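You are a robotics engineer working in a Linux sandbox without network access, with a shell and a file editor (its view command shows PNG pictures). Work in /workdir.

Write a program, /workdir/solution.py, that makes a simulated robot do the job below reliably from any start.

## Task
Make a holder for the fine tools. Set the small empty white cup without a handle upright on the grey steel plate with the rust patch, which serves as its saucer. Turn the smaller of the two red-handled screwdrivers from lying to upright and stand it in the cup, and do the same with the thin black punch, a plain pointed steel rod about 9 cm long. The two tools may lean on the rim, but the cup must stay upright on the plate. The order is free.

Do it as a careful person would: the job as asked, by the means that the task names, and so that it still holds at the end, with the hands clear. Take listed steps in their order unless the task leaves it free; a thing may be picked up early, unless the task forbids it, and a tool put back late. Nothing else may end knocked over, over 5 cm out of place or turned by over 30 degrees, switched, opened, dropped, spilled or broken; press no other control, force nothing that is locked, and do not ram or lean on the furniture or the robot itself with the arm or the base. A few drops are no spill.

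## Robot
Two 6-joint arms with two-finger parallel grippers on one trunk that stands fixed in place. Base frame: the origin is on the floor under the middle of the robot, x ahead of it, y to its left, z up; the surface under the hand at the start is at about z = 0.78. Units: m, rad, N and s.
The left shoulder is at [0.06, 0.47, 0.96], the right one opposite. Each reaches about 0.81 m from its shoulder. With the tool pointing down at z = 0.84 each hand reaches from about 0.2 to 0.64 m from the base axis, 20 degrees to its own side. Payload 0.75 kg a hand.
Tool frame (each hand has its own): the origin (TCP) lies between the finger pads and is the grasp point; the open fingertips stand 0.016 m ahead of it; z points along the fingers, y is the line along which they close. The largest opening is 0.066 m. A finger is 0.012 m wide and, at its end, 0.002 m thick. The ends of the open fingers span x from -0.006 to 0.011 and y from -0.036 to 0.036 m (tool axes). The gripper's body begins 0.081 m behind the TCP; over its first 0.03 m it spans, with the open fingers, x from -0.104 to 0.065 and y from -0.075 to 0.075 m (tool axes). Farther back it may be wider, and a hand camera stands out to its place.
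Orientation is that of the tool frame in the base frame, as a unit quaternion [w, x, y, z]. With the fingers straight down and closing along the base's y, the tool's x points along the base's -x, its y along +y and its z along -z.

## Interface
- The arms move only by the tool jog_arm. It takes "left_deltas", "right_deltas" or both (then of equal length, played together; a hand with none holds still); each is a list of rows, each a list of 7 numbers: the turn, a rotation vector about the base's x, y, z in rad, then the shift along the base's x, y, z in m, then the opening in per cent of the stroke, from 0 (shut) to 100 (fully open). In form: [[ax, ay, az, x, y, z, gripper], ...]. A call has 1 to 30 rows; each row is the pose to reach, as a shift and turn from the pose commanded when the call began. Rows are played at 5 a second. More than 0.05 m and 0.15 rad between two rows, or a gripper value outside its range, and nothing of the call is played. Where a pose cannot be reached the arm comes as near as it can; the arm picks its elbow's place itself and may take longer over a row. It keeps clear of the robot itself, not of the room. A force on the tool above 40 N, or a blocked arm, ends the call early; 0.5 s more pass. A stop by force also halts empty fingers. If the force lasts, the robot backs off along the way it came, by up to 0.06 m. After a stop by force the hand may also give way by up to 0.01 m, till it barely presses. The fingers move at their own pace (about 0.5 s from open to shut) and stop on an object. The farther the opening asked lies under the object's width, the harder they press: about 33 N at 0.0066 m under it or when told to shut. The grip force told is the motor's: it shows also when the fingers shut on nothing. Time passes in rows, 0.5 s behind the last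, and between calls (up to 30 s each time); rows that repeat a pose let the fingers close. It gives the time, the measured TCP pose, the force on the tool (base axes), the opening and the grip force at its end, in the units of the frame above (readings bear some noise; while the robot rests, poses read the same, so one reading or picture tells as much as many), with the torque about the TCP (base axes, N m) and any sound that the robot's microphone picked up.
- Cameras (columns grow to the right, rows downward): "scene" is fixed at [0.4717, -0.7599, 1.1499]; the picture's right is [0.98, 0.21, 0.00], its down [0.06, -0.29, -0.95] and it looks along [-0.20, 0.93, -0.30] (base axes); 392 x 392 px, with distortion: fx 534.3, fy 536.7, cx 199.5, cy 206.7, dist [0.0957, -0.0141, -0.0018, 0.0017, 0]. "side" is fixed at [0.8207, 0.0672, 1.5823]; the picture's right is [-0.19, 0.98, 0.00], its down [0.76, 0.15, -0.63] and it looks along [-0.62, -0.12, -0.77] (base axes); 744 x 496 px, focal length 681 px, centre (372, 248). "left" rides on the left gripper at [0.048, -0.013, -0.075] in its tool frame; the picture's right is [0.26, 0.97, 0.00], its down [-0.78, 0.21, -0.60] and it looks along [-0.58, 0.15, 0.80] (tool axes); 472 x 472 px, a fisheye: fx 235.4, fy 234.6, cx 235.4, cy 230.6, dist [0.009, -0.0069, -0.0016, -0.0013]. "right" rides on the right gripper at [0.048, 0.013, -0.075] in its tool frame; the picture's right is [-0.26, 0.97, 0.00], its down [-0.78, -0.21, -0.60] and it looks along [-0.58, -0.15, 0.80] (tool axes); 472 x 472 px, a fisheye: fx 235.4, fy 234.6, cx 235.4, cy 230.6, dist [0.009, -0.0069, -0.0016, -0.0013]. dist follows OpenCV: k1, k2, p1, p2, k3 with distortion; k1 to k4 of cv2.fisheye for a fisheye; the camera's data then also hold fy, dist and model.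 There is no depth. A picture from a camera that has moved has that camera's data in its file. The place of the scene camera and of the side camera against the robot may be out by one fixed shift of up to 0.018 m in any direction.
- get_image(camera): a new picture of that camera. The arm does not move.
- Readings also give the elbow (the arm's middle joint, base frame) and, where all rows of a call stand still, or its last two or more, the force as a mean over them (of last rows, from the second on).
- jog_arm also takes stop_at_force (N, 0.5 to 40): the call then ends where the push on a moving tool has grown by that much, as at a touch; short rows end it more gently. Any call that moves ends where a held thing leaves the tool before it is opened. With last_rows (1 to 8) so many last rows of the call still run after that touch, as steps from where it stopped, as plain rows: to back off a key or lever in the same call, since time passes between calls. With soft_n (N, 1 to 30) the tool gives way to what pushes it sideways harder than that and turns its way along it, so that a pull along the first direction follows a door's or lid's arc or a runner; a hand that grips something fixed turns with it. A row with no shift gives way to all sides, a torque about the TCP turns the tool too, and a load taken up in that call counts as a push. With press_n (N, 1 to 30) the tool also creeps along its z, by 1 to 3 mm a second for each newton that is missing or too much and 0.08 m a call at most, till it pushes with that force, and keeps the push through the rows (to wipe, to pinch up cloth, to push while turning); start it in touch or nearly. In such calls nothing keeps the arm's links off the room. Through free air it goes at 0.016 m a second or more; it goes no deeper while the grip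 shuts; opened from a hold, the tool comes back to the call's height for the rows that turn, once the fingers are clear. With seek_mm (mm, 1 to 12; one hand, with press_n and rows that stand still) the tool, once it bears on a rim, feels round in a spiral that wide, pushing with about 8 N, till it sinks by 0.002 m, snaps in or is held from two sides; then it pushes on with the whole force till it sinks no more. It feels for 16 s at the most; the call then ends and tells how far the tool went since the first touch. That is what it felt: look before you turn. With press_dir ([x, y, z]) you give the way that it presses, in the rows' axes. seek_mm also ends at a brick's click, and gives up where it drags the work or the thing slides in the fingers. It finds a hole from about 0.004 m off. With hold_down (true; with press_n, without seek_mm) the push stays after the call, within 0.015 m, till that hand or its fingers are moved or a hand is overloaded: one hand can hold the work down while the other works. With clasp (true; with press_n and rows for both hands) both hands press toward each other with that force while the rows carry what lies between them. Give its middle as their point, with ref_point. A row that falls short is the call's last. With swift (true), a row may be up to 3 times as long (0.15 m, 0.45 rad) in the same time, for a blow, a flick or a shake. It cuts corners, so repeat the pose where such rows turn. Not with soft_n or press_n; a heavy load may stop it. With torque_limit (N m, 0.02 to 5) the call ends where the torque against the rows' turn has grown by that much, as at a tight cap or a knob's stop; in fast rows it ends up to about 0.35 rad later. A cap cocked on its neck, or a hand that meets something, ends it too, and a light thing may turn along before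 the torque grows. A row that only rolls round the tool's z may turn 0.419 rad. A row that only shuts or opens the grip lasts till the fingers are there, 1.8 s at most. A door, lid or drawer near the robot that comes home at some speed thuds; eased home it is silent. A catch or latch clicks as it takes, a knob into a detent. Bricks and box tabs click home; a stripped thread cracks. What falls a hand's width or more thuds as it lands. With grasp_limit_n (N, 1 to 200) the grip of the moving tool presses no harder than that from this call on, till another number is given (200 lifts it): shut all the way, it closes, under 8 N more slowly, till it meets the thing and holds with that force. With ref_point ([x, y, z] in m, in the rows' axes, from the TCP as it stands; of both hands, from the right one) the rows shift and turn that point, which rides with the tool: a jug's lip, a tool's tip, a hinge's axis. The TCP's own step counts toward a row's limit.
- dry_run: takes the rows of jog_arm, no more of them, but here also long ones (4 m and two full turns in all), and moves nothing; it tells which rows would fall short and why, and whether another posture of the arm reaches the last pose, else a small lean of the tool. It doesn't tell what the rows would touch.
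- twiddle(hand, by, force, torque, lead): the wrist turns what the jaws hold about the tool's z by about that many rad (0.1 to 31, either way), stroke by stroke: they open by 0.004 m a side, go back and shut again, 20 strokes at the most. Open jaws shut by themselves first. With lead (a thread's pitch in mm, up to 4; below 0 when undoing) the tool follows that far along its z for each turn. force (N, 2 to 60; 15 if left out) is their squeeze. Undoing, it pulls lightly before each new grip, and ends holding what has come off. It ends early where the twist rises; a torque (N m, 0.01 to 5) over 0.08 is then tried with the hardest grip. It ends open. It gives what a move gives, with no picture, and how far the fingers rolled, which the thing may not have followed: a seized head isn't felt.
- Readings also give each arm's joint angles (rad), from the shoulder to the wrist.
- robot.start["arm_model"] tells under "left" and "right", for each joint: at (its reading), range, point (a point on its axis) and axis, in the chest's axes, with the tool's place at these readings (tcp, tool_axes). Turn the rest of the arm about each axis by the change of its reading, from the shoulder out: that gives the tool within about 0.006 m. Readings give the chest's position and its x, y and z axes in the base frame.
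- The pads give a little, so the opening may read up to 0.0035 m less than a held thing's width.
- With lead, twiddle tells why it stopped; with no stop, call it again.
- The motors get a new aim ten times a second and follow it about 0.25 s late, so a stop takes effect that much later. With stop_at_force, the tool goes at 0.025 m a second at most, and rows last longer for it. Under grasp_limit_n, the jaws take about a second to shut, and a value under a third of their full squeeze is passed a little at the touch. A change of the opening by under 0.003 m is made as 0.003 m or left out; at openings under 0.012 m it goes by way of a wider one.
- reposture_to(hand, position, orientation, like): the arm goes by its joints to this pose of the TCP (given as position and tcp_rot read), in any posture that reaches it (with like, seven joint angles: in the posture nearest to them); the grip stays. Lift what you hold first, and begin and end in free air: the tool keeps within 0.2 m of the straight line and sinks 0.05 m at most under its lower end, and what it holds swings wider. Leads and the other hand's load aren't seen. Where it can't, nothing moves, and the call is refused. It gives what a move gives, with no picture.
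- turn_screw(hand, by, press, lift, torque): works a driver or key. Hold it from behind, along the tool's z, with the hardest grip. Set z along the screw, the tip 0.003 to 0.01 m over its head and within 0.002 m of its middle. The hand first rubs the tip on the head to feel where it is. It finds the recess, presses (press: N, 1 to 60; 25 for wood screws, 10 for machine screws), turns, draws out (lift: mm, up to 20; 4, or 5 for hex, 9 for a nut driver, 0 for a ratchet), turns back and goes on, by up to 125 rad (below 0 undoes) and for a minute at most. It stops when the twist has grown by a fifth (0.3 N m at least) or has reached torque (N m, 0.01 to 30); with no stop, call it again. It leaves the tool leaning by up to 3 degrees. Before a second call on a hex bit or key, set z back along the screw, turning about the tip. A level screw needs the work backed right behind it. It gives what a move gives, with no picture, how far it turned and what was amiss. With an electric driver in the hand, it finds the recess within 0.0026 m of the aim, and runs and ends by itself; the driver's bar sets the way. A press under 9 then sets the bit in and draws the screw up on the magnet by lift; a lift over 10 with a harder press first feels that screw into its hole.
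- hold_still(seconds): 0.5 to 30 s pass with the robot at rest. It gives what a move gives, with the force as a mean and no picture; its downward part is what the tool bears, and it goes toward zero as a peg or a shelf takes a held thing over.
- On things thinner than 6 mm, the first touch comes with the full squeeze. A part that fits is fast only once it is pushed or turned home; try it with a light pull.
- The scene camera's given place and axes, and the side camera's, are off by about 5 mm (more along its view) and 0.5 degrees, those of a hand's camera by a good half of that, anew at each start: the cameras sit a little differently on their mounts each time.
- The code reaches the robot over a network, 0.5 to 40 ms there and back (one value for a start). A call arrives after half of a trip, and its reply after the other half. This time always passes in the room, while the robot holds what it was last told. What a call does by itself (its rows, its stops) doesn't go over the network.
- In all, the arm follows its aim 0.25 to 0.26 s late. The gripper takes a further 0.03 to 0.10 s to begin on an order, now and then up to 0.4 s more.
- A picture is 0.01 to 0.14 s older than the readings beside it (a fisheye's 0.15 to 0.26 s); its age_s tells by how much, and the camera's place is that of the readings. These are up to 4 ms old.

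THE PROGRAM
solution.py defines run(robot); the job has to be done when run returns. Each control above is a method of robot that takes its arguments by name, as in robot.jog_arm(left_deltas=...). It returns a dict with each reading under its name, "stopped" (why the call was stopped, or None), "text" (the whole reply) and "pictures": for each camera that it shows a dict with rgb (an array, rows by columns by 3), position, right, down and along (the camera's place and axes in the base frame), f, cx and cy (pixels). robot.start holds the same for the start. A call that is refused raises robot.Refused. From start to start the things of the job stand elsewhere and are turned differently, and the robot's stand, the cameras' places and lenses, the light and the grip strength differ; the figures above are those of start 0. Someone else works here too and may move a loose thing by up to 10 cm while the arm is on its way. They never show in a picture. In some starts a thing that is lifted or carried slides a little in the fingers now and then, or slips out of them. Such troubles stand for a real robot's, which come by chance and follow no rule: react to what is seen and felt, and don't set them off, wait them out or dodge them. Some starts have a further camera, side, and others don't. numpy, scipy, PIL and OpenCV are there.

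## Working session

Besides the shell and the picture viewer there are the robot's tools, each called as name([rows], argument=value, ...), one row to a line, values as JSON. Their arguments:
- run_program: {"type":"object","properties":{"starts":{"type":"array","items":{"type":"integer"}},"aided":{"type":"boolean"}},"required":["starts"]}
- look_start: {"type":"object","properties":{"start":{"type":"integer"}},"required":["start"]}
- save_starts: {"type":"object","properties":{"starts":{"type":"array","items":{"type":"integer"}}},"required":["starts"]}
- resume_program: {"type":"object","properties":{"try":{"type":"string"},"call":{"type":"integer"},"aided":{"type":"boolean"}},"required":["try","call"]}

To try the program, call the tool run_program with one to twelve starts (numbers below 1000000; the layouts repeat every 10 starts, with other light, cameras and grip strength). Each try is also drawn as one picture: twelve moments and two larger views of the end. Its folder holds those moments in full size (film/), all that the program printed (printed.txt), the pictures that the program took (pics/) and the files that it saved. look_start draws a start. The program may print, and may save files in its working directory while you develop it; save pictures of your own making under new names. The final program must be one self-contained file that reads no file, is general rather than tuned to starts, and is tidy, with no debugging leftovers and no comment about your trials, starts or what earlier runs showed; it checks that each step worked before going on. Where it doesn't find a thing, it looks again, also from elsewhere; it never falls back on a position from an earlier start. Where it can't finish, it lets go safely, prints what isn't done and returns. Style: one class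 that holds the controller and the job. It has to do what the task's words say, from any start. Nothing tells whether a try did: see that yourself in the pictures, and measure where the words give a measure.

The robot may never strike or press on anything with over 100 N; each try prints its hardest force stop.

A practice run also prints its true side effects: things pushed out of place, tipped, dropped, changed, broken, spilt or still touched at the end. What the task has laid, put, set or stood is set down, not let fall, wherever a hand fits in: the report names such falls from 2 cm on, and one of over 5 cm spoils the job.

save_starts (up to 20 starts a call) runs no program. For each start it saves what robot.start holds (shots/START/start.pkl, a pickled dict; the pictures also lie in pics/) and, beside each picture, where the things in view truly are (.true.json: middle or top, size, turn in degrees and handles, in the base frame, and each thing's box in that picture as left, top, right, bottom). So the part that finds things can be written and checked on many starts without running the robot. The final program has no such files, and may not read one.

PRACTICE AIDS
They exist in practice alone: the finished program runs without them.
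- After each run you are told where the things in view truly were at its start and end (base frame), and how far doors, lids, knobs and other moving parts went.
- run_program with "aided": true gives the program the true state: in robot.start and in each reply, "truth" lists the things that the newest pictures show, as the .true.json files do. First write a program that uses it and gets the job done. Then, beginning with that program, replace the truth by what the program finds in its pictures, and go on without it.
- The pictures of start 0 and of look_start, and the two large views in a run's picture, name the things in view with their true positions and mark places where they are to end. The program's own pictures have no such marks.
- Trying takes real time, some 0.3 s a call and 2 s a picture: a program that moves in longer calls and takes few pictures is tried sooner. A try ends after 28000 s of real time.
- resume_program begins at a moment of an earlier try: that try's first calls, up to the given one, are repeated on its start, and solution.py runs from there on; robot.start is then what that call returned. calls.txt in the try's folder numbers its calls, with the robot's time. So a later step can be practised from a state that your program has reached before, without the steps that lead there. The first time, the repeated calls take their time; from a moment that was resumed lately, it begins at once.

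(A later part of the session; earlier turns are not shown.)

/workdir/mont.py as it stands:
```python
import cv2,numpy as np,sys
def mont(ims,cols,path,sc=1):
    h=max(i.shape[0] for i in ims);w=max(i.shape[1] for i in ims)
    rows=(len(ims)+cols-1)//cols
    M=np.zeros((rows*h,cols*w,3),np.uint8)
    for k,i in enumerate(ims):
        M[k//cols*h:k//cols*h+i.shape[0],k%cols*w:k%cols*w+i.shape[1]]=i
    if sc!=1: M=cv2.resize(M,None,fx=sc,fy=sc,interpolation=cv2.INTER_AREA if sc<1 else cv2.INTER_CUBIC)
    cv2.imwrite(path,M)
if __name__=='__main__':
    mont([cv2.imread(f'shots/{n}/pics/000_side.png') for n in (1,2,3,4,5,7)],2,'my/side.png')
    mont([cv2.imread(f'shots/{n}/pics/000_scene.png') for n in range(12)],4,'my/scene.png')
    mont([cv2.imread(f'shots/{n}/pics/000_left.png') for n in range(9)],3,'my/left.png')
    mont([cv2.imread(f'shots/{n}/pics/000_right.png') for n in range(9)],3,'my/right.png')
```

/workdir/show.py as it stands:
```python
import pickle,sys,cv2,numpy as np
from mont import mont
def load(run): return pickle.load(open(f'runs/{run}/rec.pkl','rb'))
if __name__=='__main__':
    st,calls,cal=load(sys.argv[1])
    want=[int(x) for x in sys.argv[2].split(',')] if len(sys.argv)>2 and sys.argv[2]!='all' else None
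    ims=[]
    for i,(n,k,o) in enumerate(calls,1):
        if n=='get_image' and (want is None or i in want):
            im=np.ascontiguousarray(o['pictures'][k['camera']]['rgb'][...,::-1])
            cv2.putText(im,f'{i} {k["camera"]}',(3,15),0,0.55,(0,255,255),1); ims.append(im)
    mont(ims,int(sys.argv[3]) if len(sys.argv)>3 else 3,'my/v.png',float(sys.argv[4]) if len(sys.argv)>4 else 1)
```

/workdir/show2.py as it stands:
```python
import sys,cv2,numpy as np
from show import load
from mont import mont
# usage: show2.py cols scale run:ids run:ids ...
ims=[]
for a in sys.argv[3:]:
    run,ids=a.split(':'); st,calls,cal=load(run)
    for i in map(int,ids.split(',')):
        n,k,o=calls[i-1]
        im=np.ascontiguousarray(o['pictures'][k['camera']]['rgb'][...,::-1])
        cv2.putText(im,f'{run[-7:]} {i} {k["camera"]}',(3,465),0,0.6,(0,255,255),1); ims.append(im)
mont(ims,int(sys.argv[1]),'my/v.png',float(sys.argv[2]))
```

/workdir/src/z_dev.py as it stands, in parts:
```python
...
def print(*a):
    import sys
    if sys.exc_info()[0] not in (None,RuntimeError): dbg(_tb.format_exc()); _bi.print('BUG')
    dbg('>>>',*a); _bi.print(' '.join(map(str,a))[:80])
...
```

```bash
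cd /workdir; grep -v "^      " runs/011_start21/dbg.txt | cut -c1-190 | sed -n 20,140p
```

```text
19 travel right [ 0.435 -0.246  0.938] err [2.8 1.4 1.3] [ 0.1 -0.2  0.1] F [1.3, 1.5, 7.6] t 48.1
20 look ('right',) ties 48 dz 1.5 op 0.066
20 update cup 0.0006 truth [0.42, -0.247, 0.815]
20 update plate 0.0022 truth [0.435, -0.133, 0.784]
20 inspect ['cup', 'punch', 'screwdriver']
21 travel right [ 0.416 -0.244  0.892] err [-1.3  1.1 -0.2] [-0.2  0.1 -0.2] F [2.8, 0.0, 6.7] t 50.6
22 look ('right',) ties 51 dz 2.6 op 0.066
22 update cup 0.0008 truth [0.42, -0.247, 0.815]
24 move right [ 0.416 -0.244  0.873] err [-0.4 -0.5 -0.2] [0.  0.2 0.1] F [1.2, 1.0, 6.4] t 53.6
25 look ('right',) ties 54 dz 3.4 op 0.066
25 update cup 0.0007 truth [0.42, -0.247, 0.815]
25 approach cup ('right', 0, 0) 0.6337
26 move right [ 0.417 -0.244  0.833] err [ 0.8 -0.6 -0.3] [ 0.1 -0.  -0.7] F [3.4, 1.9, 5.9] t 56.7
27 look ('right',) ties 57 dz 3.6 op 0.066
27 update cup 0.0011 truth [0.42, -0.247, 0.815]
28 grip ('right', 0.0) 0.0528 33.2
29 move right [ 0.417 -0.244  0.853] err [-1.   0.6 -0.7] [ 0.1 -0.1  0. ] F [-1.3, -0.9, -9.9] t 60.8
30 look ('right',) ties 60 dz 4.4 op 0.0528
30 update_held cup 0.0024 mid [ 0.415  -0.2433  0.8364] truth [0.419, -0.246, 0.834] d [ 4.  -2.7 -2.4]
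31 travel right [ 0.432 -0.128  0.851] err [-1.7  1.  -0.3] [-0.1 -0.   0.3] F [-13.7, -15.1, -0.3] t 64.7
32 look ('right',) ties 63 dz 4.4 op 0.0528
32 update_held cup 0.0013 mid [ 0.4301 -0.1272  0.835 ] truth [0.434, -0.131, 0.834] d [ 3.9 -3.8 -1. ]
32 update plate 0.0012 truth [0.435, -0.133, 0.784]
33 move right [ 0.432 -0.13   0.837] err [ 2.  -0.5  2.8] [ 0.2  0.1 -0.1] F [2.1, 3.5, 10.3] t 67.3
34 grip ('right', 0.066) 0.0657 0.0
37 travel right [ 0.448 -0.144  0.947] err [ 0.3 -2.1 -3.6] [0.2 0.3 0.3] F [3.2, 3.2, 6.1] t 75.5
38 look ('right',) ties 66 dz 4.2 op 0.0657
38 update cup 0.0015 truth [0.437, -0.134, 0.823]
38 update plate 0.0003 truth [0.435, -0.133, 0.784]
38 inspect ['punch', 'screwdriver']
39 travel right [ 0.258 -0.087  0.847] err [ 2.6  1.9 -0.2] [ 0.4 -0.8 -0. ] F [2.6, 2.5, 5.8] t 82.6
40 look ('right',) ties 69 dz 4.6 op 0.0657
40 update punch 0.0018 truth [0.283, -0.109, 0.783]
42 move right [ 0.259 -0.088  0.813] err [ 0.7 -0.1  0.4] [ 0.3 -0.1 -0.3] F [0.0, 0.1, 5.3] t 86.7
43 look ('right',) ties 72 dz 4.3 op 0.0207
43 update punch 0.0006 truth [0.283, -0.109, 0.783]
43 approach punch ('right', 1, -20) 5.2971
44 move right [ 0.259 -0.088  0.803] err [ 0.3 -0.4 -1.1] [-0.1 -0.1  0.1] F [-2.6, -3.0, 3.7] t 89.2
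45 move right [ 0.259 -0.088  0.795] err [-0.2  0.3  1.6] [-0.1 -0.1  0.1] F [1.0, -1.4, 5.4] t 90.5
46 move right [ 0.259 -0.088  0.793] err [0.2 0.6 2.6] [ 0.2 -0.1  0.2] F [1.5, -0.9, 9.7] t 91.6
47 move right [ 0.259 -0.088  0.79 ] err [0.3 0.6 5.1] [ 0.4 -0.2  0.1] F [4.1, 1.1, 16.2] t 92.8
48 touch_down right [ 0.259 -0.088  0.797] err [-0.2  0.5 -1.6] [ 0.1 -0.1  0.2] F [3.6, 3.6, -4.6] t 93.7
49 grip ('right', 0.0) 0.0054 32.9
50 look ('right',) ties 75 dz 4.0 op 0.0054
50 update punch 0.0021 truth [0.283, -0.109, 0.784]
53 move right [ 0.428 -0.132  0.95 ] err [0.  0.6 2.4] [ 0.3 -0.1 -0.4] F [11.4, 4.4, -11.4] t 109.4
54 move right [ 0.428 -0.132  0.95 ] err [-1.1  0.6 -2.6] [-0.2  0.3 -0. ] F [2.7, 0.6, 2.5] t 110.3
55 move right [ 0.428 -0.132  0.95 ] err [-1.1  0.8  0.7] [-0.  -0.1 -0. ] F [-2.3, -0.6, -9.1] t 111.3
55 hover ('right', 'punch') 45 2.2106 tilt 100.0
56 travel left [ 0.374 -0.057  0.992] err [1.9 1.4 1.6] [ 0.1 -0.4  0.1] F [-2.4, 6.5, 3.1] t 116.1
57 look ('left',) ties 78 dz 3.9 op 0.066
57 update_held punch 0.0081 mid [ 0.43   -0.1215  0.9203] truth [0.432, -0.122, 0.922] d [ 2.  -0.5  1.7]
57 update cup 0.005 truth [0.437, -0.134, 0.823]
58 travel right [ 0.433 -0.135  0.952] err [-0.   0.2  0.7] [ 0.6 -0.4 -0.3] F [3.2, 1.6, 4.6] t 118.4
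58 hover ('right', 'punch', [45]) 45 1.8102 tilt 94.0
59 look ('left',) ties 81 dz 4.0 op 0.066
59 update_held punch 0.0012 mid [ 0.4333 -0.1269  0.9189] truth [0.436, -0.128, 0.921] d [ 2.7 -1.1  2.1]
59 update cup 0.0034 truth [0.437, -0.134, 0.823]
59 aim_at_cup ('right', 'punch') 1.8102 foot [-0.0027 -0.0042  0.0189]
60 move right [ 0.433 -0.135  0.922] err [ 0.3 -0.3 -0. ] [-0.2 -0.3 -0. ] F [-9.5, -0.9, 7.0] t 121.5
61 look ('left',) ties 84 dz 4.0 op 0.066
61 update_held punch 0.0015 mid [ 0.4338 -0.128   0.8868] truth [0.436, -0.129, 0.89] d [ 2.2 -1.   3.2]
61 update cup 0.0004 truth [0.437, -0.134, 0.823]
62 move right [ 0.433 -0.135  0.872] err [1.7 0.  3.6] [ 0.2 -0.4 -0. ] F [-10.7, -4.5, 11.0] t 125.2
63 move right [ 0.433 -0.135  0.87 ] err [ 2.2 -0.2  5.5] [ 0.9 -0.3 -0.1] F [0.9, -1.3, 11.6] t 126.3
64 move right [ 0.433 -0.135  0.87 ] err [ 2.5 -0.2  5.3] [ 0.9 -0.3 -0.4] F [1.6, -1.9, 14.0] t 127.5
65 move right [ 0.433 -0.135  0.87 ] err [ 2.5 -0.3  5.2] [ 0.8 -0.2 -0.4] F [1.6, -0.5, 14.6] t 128.6
66 move right [ 0.433 -0.135  0.87 ] err [ 2.5 -0.3  5. ] [ 0.8 -0.4 -0.4] F [8.7, 1.3, 13.7] t 129.7
67 look ('left',) ties 87 dz 4.0 op 0.066
67 update_held punch 0.005 mid [ 0.4365 -0.1253  0.8396] truth [0.438, -0.128, 0.843] d [ 1.5 -2.7  3.4]
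67 update cup 0.001 truth [0.437, -0.133, 0.823]
68 grip ('right', 0.021) 0.0207 0.1
69 move right [ 0.431 -0.165  0.888] err [ -6.2  -0.5 -15.1] [-2.   1.6  0.6] F [9.4, 5.0, -13.8] t 134.4
72 travel left [0.27 0.4  1.1 ] err [-0.5 -0.6  1.3] [-0.4 -0.1 -0.2] F [10.8, -3.2, 6.4] t 142.7
73 travel right [ 0.434 -0.11   0.946] err [-0.9 -1.2 -2.9] [-0.5  0.  -0. ] F [3.4, 2.0, 6.0] t 147.2
74 look ('right',) ties 90 dz 3.8 op 0.066
74 update cup 0.011 truth [0.432, -0.14, 0.823]
74 update plate 0.0026 truth [0.435, -0.133, 0.784]
75 travel right [ 0.453 -0.146  0.944] err [ 0.9 -1.5 -0.5] [-0.1  0.   0.1] F [3.3, 2.3, 7.1] t 150.5
76 look ('right',) ties 93 dz 3.3 op 0.066
76 update cup 0.0043 truth [0.432, -0.14, 0.823]
77 travel right [ 0.421 -0.161  0.943] err [-0.4  0.  -1.3] [-0.2  0.8 -0.6] F [2.3, 0.0, 6.1] t 156.0
78 look ('right',) ties 96 dz 3.0 op 0.066
78 update cup 0.0047 truth [0.432, -0.14, 0.823]
78 inspect ['screwdriver']
79 travel right [ 0.27 -0.4   1.1 ] err [-0.9  1.4  1. ] [0.1 0.  0.4] F [2.3, 2.1, -7.1] t 161.0
80 travel left [0.367 0.235 0.847] err [-0.1  0.9 -0.2] [-0.  -0.3 -0.3] F [3.2, -2.6, 6.0] t 166.6
81 look ('left',) ties 99 dz 2.0 op 0.066
81 update screwdriver 0.0007 truth [0.389, 0.256, 0.786]
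83 move left [0.367 0.234 0.813] err [-1.9 -2.1  2.3] [-0.2  0.1  0.1] F [-1.5, -1.5, 8.8] t 170.5
84 look ('left',) ties 102 dz 1.7 op 0.0261
84 update screwdriver 0.0009 truth [0.389, 0.256, 0.786]
85 move left [0.367 0.234 0.813] err [-1.3 -2.2  1.4] [0.  0.3 1.3] F [-19.8, 3.0, 6.3] t 172.6
86 move left [0.367 0.234 0.813] err [-1.5 -2.1  1.4] [0.1 0.4 1. ] F [-19.0, 2.6, 7.8] t 173.7
87 move left [0.367 0.234 0.813] err [-1.2 -2.3  1.1] [0.1 0.3 0.9] F [-5.8, -8.6, 14.7] t 174.6
88 move left [0.367 0.234 0.813] err [-1.5 -2.3  0.8] [0.  0.3 0.9] F [-5.1, -10.1, 16.5] t 175.6
88 approach screwdriver ('left', 1, -20) 22.5189
89 move left [0.367 0.234 0.803] err [-1.8 -4.7 -0.6] [-0.2  0.5  1.6] F [-2.7, -13.4, 10.7] t 176.9
90 move left [0.367 0.234 0.803] err [-2.2 -4.5 -0.6] [-0.2  0.5  1.2] F [10.2, -25.7, -4.3] t 178.0
91 move left [0.367 0.234 0.803] err [-2.7 -4.4 -0.5] [-0.   0.5  1. ] F [-4.7, -22.6, -9.1] t 179.1
92 move left [0.367 0.234 0.803] err [-2.8 -4.3 -0.2] [0.  0.6 0.9] F [-6.9, -22.3, -8.8] t 180.2
93 move left [0.367 0.234 0.803] err [-3.  -4.3  0.1] [0.  0.6 0.9] F [-5.0, -23.3, -9.2] t 181.2
94 move left [0.367 0.234 0.795] err [-2.7 -3.2  2. ] [0.7 0.6 1.3] F [-9.6, -20.9, 16.7] t 182.7
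95 move left [0.367 0.234 0.793] err [-2.2 -3.7  4.4] [0.4 0.7 1.8] F [-2.8, -19.6, 23.1] t 184.0
96 touch_down left [0.367 0.234 0.797] err [-2.5 -3.7  0.3] [0.5 0.8 1.9] F [-9.4, -12.3, 0.7] t 184.9
97 grip ('left', 0.0) 0.0105 33.1
98 look ('left',) ties 102 dz 1.7 op 0.0105
98 update screwdriver 0.001 truth [0.39, 0.256, 0.786]
  !! 99 jog_arm ['stopped in row 9 (left hand): the force on the tool passed its limit at 40 N (the readings are from after the stop); the commanded pose is now the measured one']
>>> stand_tool: the left arm stopped in row 9 (left hand): the force on the tool passed its limit at 40 N (the readings are from after the stop); the commanded pose is now the measured one
101 regain ('left',) {'right'} [0.    0.018 0.008 0.002 0.    0.   ]
102 regain ('right',) set() [0.001 0.018 0.008 0.    0.    0.003]
104 travel left [ 0.307 -0.003  0.877] err [ 0.4 -1.4  1.1] [-0.1 -0.2 -0.1] F [2.7, -5.7, 6.4] t 204.8
106 grip ('left', 0.026000000000000002) 0.0264 0.1
108 travel left [0.27 0.4  1.1 ] err [-1.9 -2.1 -0.3] [-0.2 -0.   0.4] F [2.4, -2.4, -9.4] t 217.5
109 travel right [ 0.448 -0.133  0.946] err [1.  0.4 1.4] [ 0.1 -0.1  0. ] F [-14.6, -13.2, -1.2] t 221.2
110 look ('right',) ties 105 dz 1.6 op 0.066
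110 update cup 0.003 truth [0.432, -0.14, 0.823]
110 update plate 0.0013 truth [0.435, -0.133, 0.784]
111 travel right [ 0.428 -0.162  0.945] err [0.2 0.3 1.1] [-0.  -0.1  0.3] F [0.9, 2.1, 7.2] t 224.9
112 look ('right',) ties 108 dz 1.5 op 0.066
```

```bash
cd /workdir; grep -v "^      " runs/011_start21/dbg.txt | cut -c1-170 | sed -n 141,215p
```

```text
112 update cup 0.0022 truth [0.432, -0.14, 0.823]
113 travel right [ 0.403 -0.137  0.946] err [-0.3  0.3  0.9] [ 0.5 -0.3 -0.2] F [-7.9, -15.3, -1.5] t 231.1
114 look ('right',) ties 111 dz 1.9 op 0.066
114 update cup 0.0012 truth [0.432, -0.14, 0.823]
114 inspect ['screwdriver']
115 travel right [0.332 0.004 0.868] err [-1.1 -0.7 -1.5] [-0.1 -0.2  0.1] F [-9.1, -20.7, 1.5] t 235.3
116 look ('right',) ties 114 dz 1.8 op 0.066
116 update screwdriver 0.0085 truth [0.326, 0.021, 0.786]
117 travel right [0.337 0.05  0.847] err [ 1.2 -0.5 -1. ] [-0.2  0.2 -0.2] F [-11.4, -20.3, 1.5] t 239.9
118 look ('right',) ties 117 dz 1.7 op 0.066
118 update screwdriver 0.0006 truth [0.326, 0.021, 0.786]
120 move right [0.338 0.05  0.813] err [ 1.1 -0.8 -1.1] [-0.1  0.  -0. ] F [2.4, 5.6, 4.9] t 244.0
121 look ('right',) ties 120 dz 1.7 op 0.0258
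121 update screwdriver 0.0003 truth [0.326, 0.021, 0.786]
121 approach screwdriver ('right', 1, -10) 8.3426
122 move right [0.338 0.05  0.803] err [-1.3  0.5 -0. ] [ 0.1  0.  -0. ] F [2.1, 3.0, 5.3] t 246.2
123 move right [0.338 0.05  0.795] err [-1.3 -0.3  1.3] [0.1 0.1 0. ] F [-0.9, 2.1, 8.8] t 247.6
124 move right [0.338 0.05  0.792] err [0.6 0.8 3.7] [ 0.1 -0.1 -0. ] F [-1.7, 1.8, 10.0] t 248.7
126 touch_down right [0.338 0.05  0.797] err [ 0.9  1.3 -0.6] [ 0.2 -0.3 -0. ] F [-8.7, -15.4, 9.1] t 250.5
127 grip ('right', 0.0) 0.0105 32.7
128 look ('right',) ties 123 dz 1.7 op 0.0105
128 update screwdriver 0.004 truth [0.329, 0.02, 0.787]
131 hover ('right', 'screwdriver') 60 5.7335 tilt 105.0
132 travel left [ 0.353 -0.081  0.992] err [ 1.2  0.6 -1.6] [0.5 0.1 0.1] F [-8.7, 24.5, -2.8] t 273.1
133 look ('left',) ties 126 dz 1.6 op 0.066
133 update_held screwdriver 0.003 mid [ 0.4161 -0.1387  0.9358] truth [0.421, -0.141, 0.936] d [ 4.9 -2.3  0.2]
133 update cup 0.0012 truth [0.432, -0.14, 0.823]
133 aim_at_cup ('right', 'screwdriver') 5.7335 foot [-0.0143  0.0019  0.0339]
134 move right [ 0.419 -0.152  0.925] err [ 0.6  0.1 -0.9] [-0.1 -0.5 -0.1] F [-11.0, -3.2, 8.2] t 277.0
135 look ('left',) ties 129 dz 1.6 op 0.066
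135 update_held screwdriver 0.0012 mid [ 0.4164 -0.138   0.8902] truth [0.421, -0.141, 0.891] d [ 4.6 -3.   0.8]
135 update cup 0.0004 truth [0.432, -0.14, 0.823]
136 move right [ 0.419 -0.152  0.875] err [0.9 0.1 3.2] [ 0.3 -0.5 -0.1] F [-11.2, -3.2, 10.4] t 281.1
137 move right [ 0.419 -0.152  0.873] err [1.3 0.2 5. ] [ 0.4 -0.7  0.1] F [-12.4, -5.4, 13.2] t 282.2
138 move right [ 0.419 -0.152  0.873] err [1.6 0.  4.8] [ 0.5 -0.7 -0.2] F [5.4, 0.9, 12.1] t 283.3
139 move right [ 0.419 -0.152  0.873] err [ 1.6 -0.2  4.6] [ 0.7 -0.5 -0.2] F [0.5, -1.0, 17.4] t 284.2
140 move right [ 0.419 -0.152  0.873] err [ 1.7 -0.3  4.5] [ 0.8 -0.5 -0.3] F [6.5, 1.0, 15.7] t 285.2
141 look ('left',) ties 132 dz 1.6 op 0.066
141 update_held screwdriver 0.0131 mid [ 0.4164 -0.1322  0.8451] truth [0.422, -0.14, 0.845] d [ 5.6 -7.8 -0.1]
141 update cup 0.0018 truth [0.433, -0.14, 0.823]
142 grip ('right', 0.026000000000000002) 0.0261 0.0
143 move right [ 0.425 -0.181  0.885] err [ -2.8   0.2 -13.4] [-1.7  2.   0.3] F [11.3, 4.1, -12.9] t 289.7
146 travel left [0.27 0.4  1.1 ] err [0.3 1.6 1.8] [-0.2 -0.5  0.2] F [12.0, -4.7, 7.3] t 298.0
147 travel right [ 0.444 -0.122  0.946] err [-1.9 -2.4  0.8] [-0.  -0.   0.1] F [3.9, 2.0, 6.3] t 304.4
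148 look ('right',) ties 135 dz 1.5 op 0.066
148 update cup inf truth [0.439, -0.184, 0.813]
149 travel right [ 0.417 -0.141  1.023] err [-1.4  1.6  0.8] [ 0.4  0.4 -0. ] F [-0.5, -1.8, -9.2] t 311.1
150 look ('right',) ties 138 dz 1.6 op 0.066
150 update cup inf truth [0.439, -0.184, 0.813]
151 travel right [ 0.409 -0.162  0.961] err [ 0.6 -0.3  2.4] [ 0.1 -0.2  0. ] F [11.0, 12.9, -0.4] t 317.4
152 look ('right',) ties 141 dz 1.5 op 0.066
152 update cup inf truth [0.439, -0.184, 0.813]
153 travel right [ 0.4  -0.3   1.04] err [ 0.8  3.  -2.1] [ 0.1  0.1 -0.2] F [-13.9, -6.3, -7.1] t 321.2
154 look ('right',) ties 144 dz 1.6 op 0.066
155 travel right [ 0.38 -0.16  0.99] err [ 0.1 -0.  -1.6] [-0.3 -0.   0.1] F [-12.6, -16.1, -6.4] t 326.2
156 look ('right',) ties 147 dz 1.6 op 0.066
157 travel right [ 0.4  -0.08  0.98] err [-0.3 -2.1  3.4] [-0.1 -0.1 -0. ] F [12.3, 14.4, 2.6] t 330.6
158 look ('right',) ties 150 dz 1.6 op 0.066
159 travel right [ 0.36 -0.05  0.98] err [ 1.   0.3 -3.7] [-0.   0.2 -0. ] F [-13.9, -21.2, -7.3] t 334.3
160 look ('right',) ties 153 dz 1.7 op 0.066
161 travel right [ 0.27 -0.4   1.1 ] err [0.6 0.5 0.8] [-0.2 -0.2  0.1] F [10.1, 6.0, 5.9] t 339.9
162 travel left [0.4  0.3  1.04] err [0.2 0.8 0.6] [ 0.3  0.1 -0.2] F [-14.8, 8.0, -5.8] t 342.4
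163 look ('left',) ties 156 dz 1.7 op 0.066
164 travel left [0.38 0.16 0.99] err [-0.5 -2.4 -1.5] [ 0.1 -0.2  0. ] F [-14.8, 17.3, -6.1] t 347.6
165 look ('left',) ties 159 dz 1.6 op 0.066
166 travel left [0.4  0.08 0.98] err [-0.5  1.4  3.2] [-0.4 -0.1 -0.1] F [13.5, -17.0, 2.0] t 352.1
167 look ('left',) ties 162 dz 1.6 op 0.066
168 travel left [0.36 0.05 0.98] err [-0.6 -1.2 -3.4] [0.1 0.1 0.1] F [-15.3, 23.2, -7.4] t 356.1
169 look ('left',) ties 165 dz 1.6 op 0.066
>>> inspect: the cup was not found
170 travel left [0.4  0.3  1.04] err [1.  0.7 1.3] [-0.2 -0.1  0.2] F [16.9, -9.1, 5.9] t 361.8
171 look ('left',) ties 168 dz 1.5 op 0.066
172 travel left [0.38 0.16 0.99] err [-0.6 -0.1 -1.5] [ 0.4  0.1 -0.2] F [-15.8, 17.1, -6.8] t 367.1
173 look ('left',) ties 171 dz 1.5 op 0.066
174 travel left [0.4  0.08 0.98] err [ 0.3 -0.5  1.7] [-0.3 -0.1  0.1] F [14.9, -15.4, 1.8] t 371.6
```

```bash
cd /workdir; cut -c1-200 runs/011_start20/dbg.txt | awk '/inspect \[.punch/{f=1} f' | head -40; echo; cut -c1-200 runs/011_start24/dbg.txt | grep -n "can't stand" | head -3
```

```text
40 inspect ['punch', 'screwdriver']
41 travel right [ 0.27 -0.4   1.1 ] err [-2.6 -1.4  0.3] [ 0.  -0.1  0.2] F [9.4, 4.2, 6.2] t 88.2
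42 travel left [ 0.324 -0.008  0.846] err [-3.7 -0.7 -2. ] [0.1 0.3 0.2] F [-10.4, 21.2, 1.5] t 93.0
43 look ('left',) ties 69 dz -1.3 op 0.0661
      find_lying_tool ['punch', 0.015] (0.92, [[0.3177, -0.0032, 0.7835], [0.3887, -0.0516, 0.7835]])
      find_lying_tool ['punch', 0.15] (0.92, [[0.3186, -0.0036, 0.7835], [0.3895, -0.0522, 0.7835]])
43 update punch 0.0002 truth [0.355, -0.034, 0.783]
45 move left [ 0.324 -0.008  0.812] err [-0.  -0.6  0.4] [0.  0.  0.2] F [1.6, -4.6, 5.3] t 97.0
46 look ('left',) ties 72 dz -1.4 op 0.0212
      find_lying_tool ['punch', 0.015] (0.17, [[0.3179, -0.0029, 0.7835], [0.3895, -0.0504, 0.7835]])
      find_lying_tool ['punch', 0.15] (0.12, [[0.3182, -0.0031, 0.7835], [0.3899, -0.0506, 0.7835]])
46 update punch inf truth [0.355, -0.034, 0.783]
48 travel left [ 0.361 -0.018  0.872] err [ 0.3 -0.2  0.1] [ 0.2 -0.2  0. ] F [11.8, -22.5, -1.9] t 102.2
49 look ('left',) ties 75 dz -1.4 op 0.0661
      find_lying_tool ['punch', 0.015] (0.94, [[0.3177, -0.0032, 0.7835], [0.3889, -0.0514, 0.7835]])
      find_lying_tool ['punch', 0.15] (0.95, [[0.3183, -0.0034, 0.7835], [0.3893, -0.0518, 0.7835]])
49 update punch 0.0003 truth [0.355, -0.034, 0.783]
50 travel left [ 0.324 -0.008  0.846] err [-1.2 -0.1 -1.2] [-0.2 -0.1 -0.3] F [-10.9, 20.8, -0.6] t 105.3
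51 look ('left',) ties 78 dz -1.4 op 0.0661
      find_lying_tool ['punch', 0.015] (0.92, [[0.3179, -0.0036, 0.7835], [0.3889, -0.052, 0.7835]])
      find_lying_tool ['punch', 0.15] (0.93, [[0.3183, -0.0039, 0.7835], [0.3895, -0.0523, 0.7835]])
51 update punch 0.0006 truth [0.355, -0.034, 0.783]
53 move left [ 0.325 -0.008  0.812] err [-0.6 -0.3 -0.7] [0.2 0.3 0.1] F [0.4, -3.2, 5.6] t 109.5
54 look ('left',) ties 81 dz -1.4 op 0.0205
      find_lying_tool ['punch', 0.015] (0.11, [[0.3172, -0.0036, 0.7835], [0.3878, -0.0527, 0.7835]])
      find_lying_tool ['punch', 0.15] (0.09, [[0.3155, -0.0025, 0.7835], [0.387, -0.0503, 0.7835]])
54 update punch inf truth [0.355, -0.034, 0.783]
56 travel left [ 0.362 -0.019  0.872] err [ 0.4 -0.   0.9] [ 0.4  0.2 -0.1] F [12.0, -22.5, -2.1] t 114.7
57 look ('left',) ties 84 dz -1.4 op 0.0661
      find_lying_tool ['punch', 0.015] (0.96, [[0.3181, -0.0033, 0.7835], [0.3893, -0.0515, 0.7835]])
      find_lying_tool ['punch', 0.15] (0.96, [[0.318, -0.0033, 0.7835], [0.3893, -0.0515, 0.7835]])
57 update punch 0.0006 truth [0.355, -0.034, 0.783]
58 travel left [ 0.325 -0.008  0.846] err [-1.2 -0.1 -1.4] [-0.3  0.  -0. ] F [-10.8, 21.2, -0.8] t 117.9
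59 look ('left',) ties 87 dz -1.4 op 0.0661
      find_lying_tool ['punch', 0.015] (0.93, [[0.318, -0.0034, 0.7835], [0.389, -0.0519, 0.7835]])
      find_lying_tool ['punch', 0.15] (0.93, [[0.3185, -0.0037, 0.7835], [0.3895, -0.0523, 0.7835]])
59 update punch 0.0005 truth [0.355, -0.034, 0.783]
61 move left [ 0.325 -0.008  0.812] err [-2.   0.7 -2.7] [ 0.4  0.3 -0.5] F [-1.8, 2.2, 4.0] t 122.2
62 look ('left',) ties 90 dz -1.7 op 0.0212
      find_lying_tool ['punch', 0.015] (0.06, [[0.317, -0.0031, 0.7835], [0.3868, -0.0533, 0.7835]])

205:>>> stand_tool: the left hand can't stand the screwdriver as it holds it
```

```bash
cd /workdir; python3 show2.py 3 1.0 011_start20:43,46,54; cut -c1-200 runs/011_start24/dbg.txt | sed -n 205,240p
```

```text
>>> stand_tool: the left hand can't stand the screwdriver as it holds it
98 travel left [0.354 0.114 0.876] err [1.1 0.6 1.7] [ 0.  -0.5 -0. ] F [3.7, -3.4, 6.6] t 209.6
100 grip ('left', 0.026000000000000002) 0.0264 0.1
102 travel left [0.27 0.4  1.1 ] err [ 0.4 -0.9  2.5] [ 0.1 -0.1 -0.2] F [10.7, -4.8, 5.9] t 221.8
103 travel right [ 0.526 -0.158  0.948] err [ 0.2 -0.2  3.2] [-0.5  0.3  0.2] F [-16.5, -11.7, -1.1] t 225.8
104 look ('right',) ties 111 dz -0.3 op 0.0656
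      find_cup [0.015] (0.91, [[0.5194, -0.1494, 0.7884], [0.5191, -0.149, 0.8584]])
      find_cup [0.15] (0.91, [[0.5194, -0.1494, 0.7884], [0.5191, -0.149, 0.8584]])
104 update cup 0.0016 truth [0.517, -0.152, 0.823]
      find_plate [0.015] (0.92, [[0.5068, -0.1665, 0.788]])
      find_plate [0.15] (0.92, [[0.5068, -0.1665, 0.788]])
104 update plate 0.0004 truth [0.505, -0.169, 0.784]
105 travel right [ 0.508 -0.172  0.945] err [0.  0.  3.7] [ 0.4 -0.3 -0.4] F [14.9, 10.3, -0.4] t 229.0
106 look ('right',) ties 114 dz -0.4 op 0.0656
      find_cup [0.015] (0.91, [[0.5188, -0.1495, 0.788], [0.5188, -0.1495, 0.858]])
      find_cup [0.15] (0.91, [[0.5188, -0.1495, 0.788], [0.5188, -0.1495, 0.858]])
106 update cup 0.0007 truth [0.517, -0.152, 0.823]
107 travel right [ 0.494 -0.145  0.945] err [ 0.4  3.3 -4.2] [0.7 1.1 0.4] F [-15.2, -18.8, -3.5] t 234.1
108 look ('right',) ties 117 dz -0.4 op 0.0656
      find_cup [0.015] (0.9, [[0.5189, -0.1486, 0.7883], [0.5186, -0.1483, 0.8583]])
      find_cup [0.15] (0.9, [[0.5189, -0.1486, 0.7883], [0.5186, -0.1483, 0.8583]])
108 update cup 0.0013 truth [0.517, -0.152, 0.823]
      find_standing_tool ['punch'] (0.93, [[0.533, -0.1276, 0.8651], [0.5019, -0.1613, 0.7923]])
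108 inspect ['screwdriver']
109 travel right [ 0.27 -0.4   1.1 ] err [-1.2 -4.2 -6.8] [-0.8 -0.3 -0.1] F [10.2, 4.7, 5.4] t 239.6
110 travel left [0.373 0.15  0.868] err [ 1.6  1.2 -0.9] [-0.3  0.3 -0.3] F [2.5, -3.5, 7.1] t 244.3
111 look ('left',) ties 120 dz -0.4 op 0.066
      find_lying_tool ['screwdriver', 0.015] (0.83, [[0.403, 0.1641, 0.786], [0.3404, 0.1024, 0.786]])
      find_lying_tool ['screwdriver', 0.15] (0.92, [[0.4033, 0.1646, 0.786], [0.3407, 0.1027, 0.786]])
111 update screwdriver 0.01 truth [0.372, 0.131, 0.786]
113 travel left [0.393 0.154 0.847] err [-4.  -0.8  0.1] [ 0.1  0.2 -0.1] F [3.6, -4.4, 6.9] t 253.8
114 look ('left',) ties 123 dz -0.3 op 0.066
      find_lying_tool ['screwdriver', 0.015] (0.93, [[0.4036, 0.1638, 0.786], [0.3406, 0.1023, 0.786]])
      find_lying_tool ['screwdriver', 0.15] (0.93, [[0.4033, 0.1638, 0.786], [0.3404, 0.1022, 0.786]])
114 update screwdriver 0.0008 truth [0.372, 0.131, 0.786]
116 move left [0.393 0.154 0.813] err [-1.   0.7 -2.1] [ 0.4  0.  -0.1] F [-1.4, 0.6, 5.3] t 257.9
```

View /workdir/my/v.png

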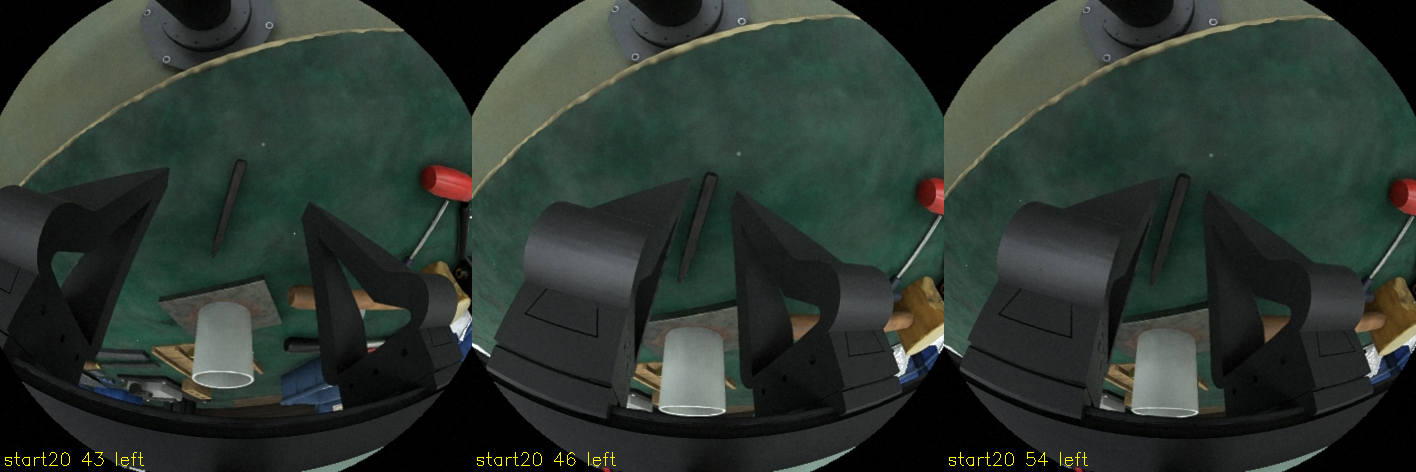

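```bash
cd /workdir; for s in 20 21 23 24 26; do tail -1 runs/011_start$s/calls.txt; grep -c get_image runs/011_start$s/calls.txt; tail -1 runs/011_start$s/dbg.txt 2>/dev/null| cut -c1-100; done; python3 -c "
import pickle
st=pickle.load(open('shots/0/start.pkl','rb'))
for j in st['arm_model']['left']['joints'] if 'joints' in st['arm_model']['left'] else st['arm_model']['left']: print(j)
"; cat t34.py; cat t23.py | head -40; grep -h "move.*err" runs/011_start23/dbg.txt | cut -c1-150 | tail -32
```

```text
886 2629.6 s jog_arm
314
cpu 1400.6846
221 496.1 s jog_arm
73
cpu 113.2451
112 253.9 s jog_arm
35
cpu 45.445
561 1421.7 s jog_arm
195
cpu 552.4776
446 970.8 s get_image
160
at
range
point
axis
slides
tcp
tool_axes
# Monte Carlo of punch grasps
from har import *
from t23 import job_at
import sys
rng=np.random.default_rng(1)
for run in sys.argv[1:]:
    j,calls=job_at(run,20); tr={t['name']:t for t in j.robot.start['truth']}
    for n in ('soap cup','steel plate'): j.note_clear(gap(j.room,np.array(tr[n]['centre']))<0.06)
    j.things={'plate':thing_at([[*tr['steel plate']['centre'][:2],0.788]],axes=np.eye(3))}; seat=j.cup_seat(); j.things['cup']=thing_at([seat,seat+0.07*UP])
    out=[]
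    while len(out)<60:
        c=np.r_[rng.uniform(j.bench_front,j.bench_front+0.16),rng.uniform(-0.38,0.2),0.7835]; w=level(rng.uniform(0,6.28)); m=c+np.outer([-0.043,0.043],w)
        if m[:,0].min()<j.bench_front or gap(np.linspace(*m,5),seat).min()<0.07 or not j.seen_mat[j.cells(np.linspace(*m,5))[:2]].all(): continue
        j.things['punch']=thing_at(m); g=j.plan_tool_grasp('punch')
        cr=j.crowding(hand_points(0.021)@g.axes.T+g.position) if g.cost<np.inf else 0
        out.append((float(g.cost),float(cr),c[:2].round(2).tolist(),int(np.degrees(bearing(w))),g.choice))
    print(run,'front',j.bench_front,'cost pct',np.percentile([o[0] for o in out],[50,75,90,100]).round(1),'relay',sum(o[0]>=25 for o in out),'crowded',[(round(o[1],1),)+o[2:] for o in sorted(out,key=lambda o:-o[1])[:3]])
    print('   worst',[(round(o[0],1),)+o[2:] for o in sorted(out,key=lambda o:-o[0])[:4]])
from har import *
import sys,core
from scipy.ndimage import distance_transform_edt
def job_at(run,call,V=None):
    st,calls,cal=pickle.load(open(f'runs/{run}/rec.pkl','rb'))
    j=ToolHolderJob(SimpleNamespace(start=st)); j.calibration=cal; j.bench_front=front(run)-0.003
    j.views=[v for v in (V or views(run,set(range(call+1)))) if v.call<=call]
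    for v in j.views: j.note_room(v)
    j.reading=[o for n,k,o in calls[:call] if n!='get_image'][-1]
    return j,calls
def top(j):
    u=~j.seen_clear; h=np.where(u.any(2),u.shape[2]-np.argmax(u[...,::-1],2),0)
    im=cv2.applyColorMap((h*255/14).astype(np.uint8),cv2.COLORMAP_JET); im[h==0]=(40,40,40)
    return cv2.resize(im[::-1,::-1],None,fx=8,fy=8,interpolation=cv2.INTER_NEAREST)
if __name__=='__main__':
    run=sys.argv[1]; V=views(run); ims=[]
    for er in (0,3):
        for v in V:
            if er: v.mat=grown(v.mat>0,-er).astype(np.float32)
        for c in (18,72,527):
            j,calls=job_at(run,c,V); ims.append(top(j))
    ims=[ims[i] for i in (0,3,1,4,2,5)]
    mont(ims,2,'my/v.png',1)
    o=calls[527][2]; print(o['left_position'],o['left_tcp_rot']); p,R=forward('left',read_joints(o,'left')); print(R)
28 move right [ 0.328 -0.336  0.872] err [0.7 0.8 1.5] [-0.  -0.2  0.1] F [1.3, 1.8, 8.4] t 59.9
30 move right [ 0.328 -0.335  0.832] err [ 1.  -0.9  0.1] [ 0.2  0.2 -0.1] F [1.3, 2.4, 8.5] t 63.4
33 move right [ 0.328 -0.335  0.853] err [-0.7  1.  -1.7] [-0.2  0.2 -0. ] F [0.8, -0.1, -12.4] t 67.6
37 move right [ 0.461 -0.104  0.853] err [0.5 1.2 1.8] [ 0.3 -0.3  0.1] F [-16.1, -15.0, -0.1] t 79.3
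39 move right [ 0.46  -0.105  0.838] err [1.  1.3 3. ] [ 0.1 -0.1  0. ] F [8.3, 10.3, 13.9] t 82.1
49 move left [0.278 0.148 0.813] err [-1.1 -0.2  0.4] [0.  0.1 0.2] F [2.3, -1.7, 4.5] t 106.0
51 move left [0.277 0.148 0.803] err [-0.1 -1.2 -0.2] [-0.   0.   0.1] F [1.1, -1.0, 6.7] t 108.7
52 move left [0.277 0.148 0.795] err [-0.9 -0.4  1.2] [-0.1  0.  -0.2] F [-0.3, 2.0, 11.1] t 110.0
53 move left [0.277 0.148 0.792] err [-0.5 -0.4  3.7] [-0.3  0.1 -0.2] F [-4.0, 3.2, 15.3] t 111.2
61 move left [ 0.455 -0.102  0.956] err [-1.2 -1.8 -0.3] [ 0.   0.1 -0.2] F [0.1, -2.7, -8.3] t 137.9
62 move left [ 0.455 -0.102  0.956] err [-2.  -0.  -1.5] [ 0.1 -0.  -0.2] F [16.3, -17.4, -7.4] t 138.8
63 move left [ 0.455 -0.102  0.956] err [1.  0.7 2. ] [0.2 0.1 0.2] F [-0.6, -0.8, -8.2] t 139.8
64 move left [ 0.455 -0.102  0.956] err [ 0.9 -1.   5.8] [-0.9 -0.8 -0.1] F [1.4, 0.9, 4.7] t 140.7
67 move left [ 0.455 -0.102  0.926] err [-0.8  0.8 -3.3] [0.2 0.4 0.3] F [-1.2, 3.8, 4.5] t 147.2
69 move left [ 0.455 -0.102  0.876] err [-0.8 -1.8  1.4] [-0.1 -0.2 -0.3] F [-6.5, 7.4, 4.8] t 151.0
72 move left [ 0.453 -0.074  0.905] err [ 0.8  0.6 -0.6] [0.1 0.3 0.1] F [14.1, -13.9, -8.8] t 156.2
86 move left [0.368 0.224 0.813] err [ 0.3 -1.  -0.7] [-0.1 -0.3 -0.2] F [0.3, -1.5, 5.9] t 192.4
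88 move left [0.367 0.223 0.803] err [-0.5  0.8 -1. ] [0.3 0.2 0.1] F [-0.9, 1.6, 5.6] t 194.8
89 move left [0.367 0.223 0.795] err [-0.1  0.3  1.1] [0.1 0.2 0.2] F [-2.7, 3.1, 8.7] t 196.1
90 move left [0.367 0.223 0.793] err [0.1 0.1 3.6] [0.1 0.1 0.2] F [-3.3, 4.2, 12.7] t 197.2
98 move left [ 0.464 -0.091  0.932] err [ 0.5  1.6 -0.9] [ 0.  -0.2 -0.2] F [2.3, -1.3, 5.4] t 220.3
100 move left [ 0.464 -0.091  0.882] err [-0.4  0.1 -1.8] [-0.1  0.2  0. ] F [-2.3, 2.4, 4.4] t 224.2
103 move left [ 0.462 -0.064  0.912] err [ 0.5 -0.3  0.7] [ 0.2 -0.3 -0.3] F [11.5, -12.9, -8.4] t 229.5
```

```bash
cd /workdir; python3 -c "
import pickle
st=pickle.load(open('shots/0/start.pkl','rb'))
print(st['arm_model']['left']['range'])
"
```

```text
[[-3.05433, 3.05433], [-1.81514, 1.22173], [0.0, 0.0], [0.03491, 3.10669], [-3.05433, 3.05433], [-1.8326, 2.19911], [-3.05433, 3.05433]]
```

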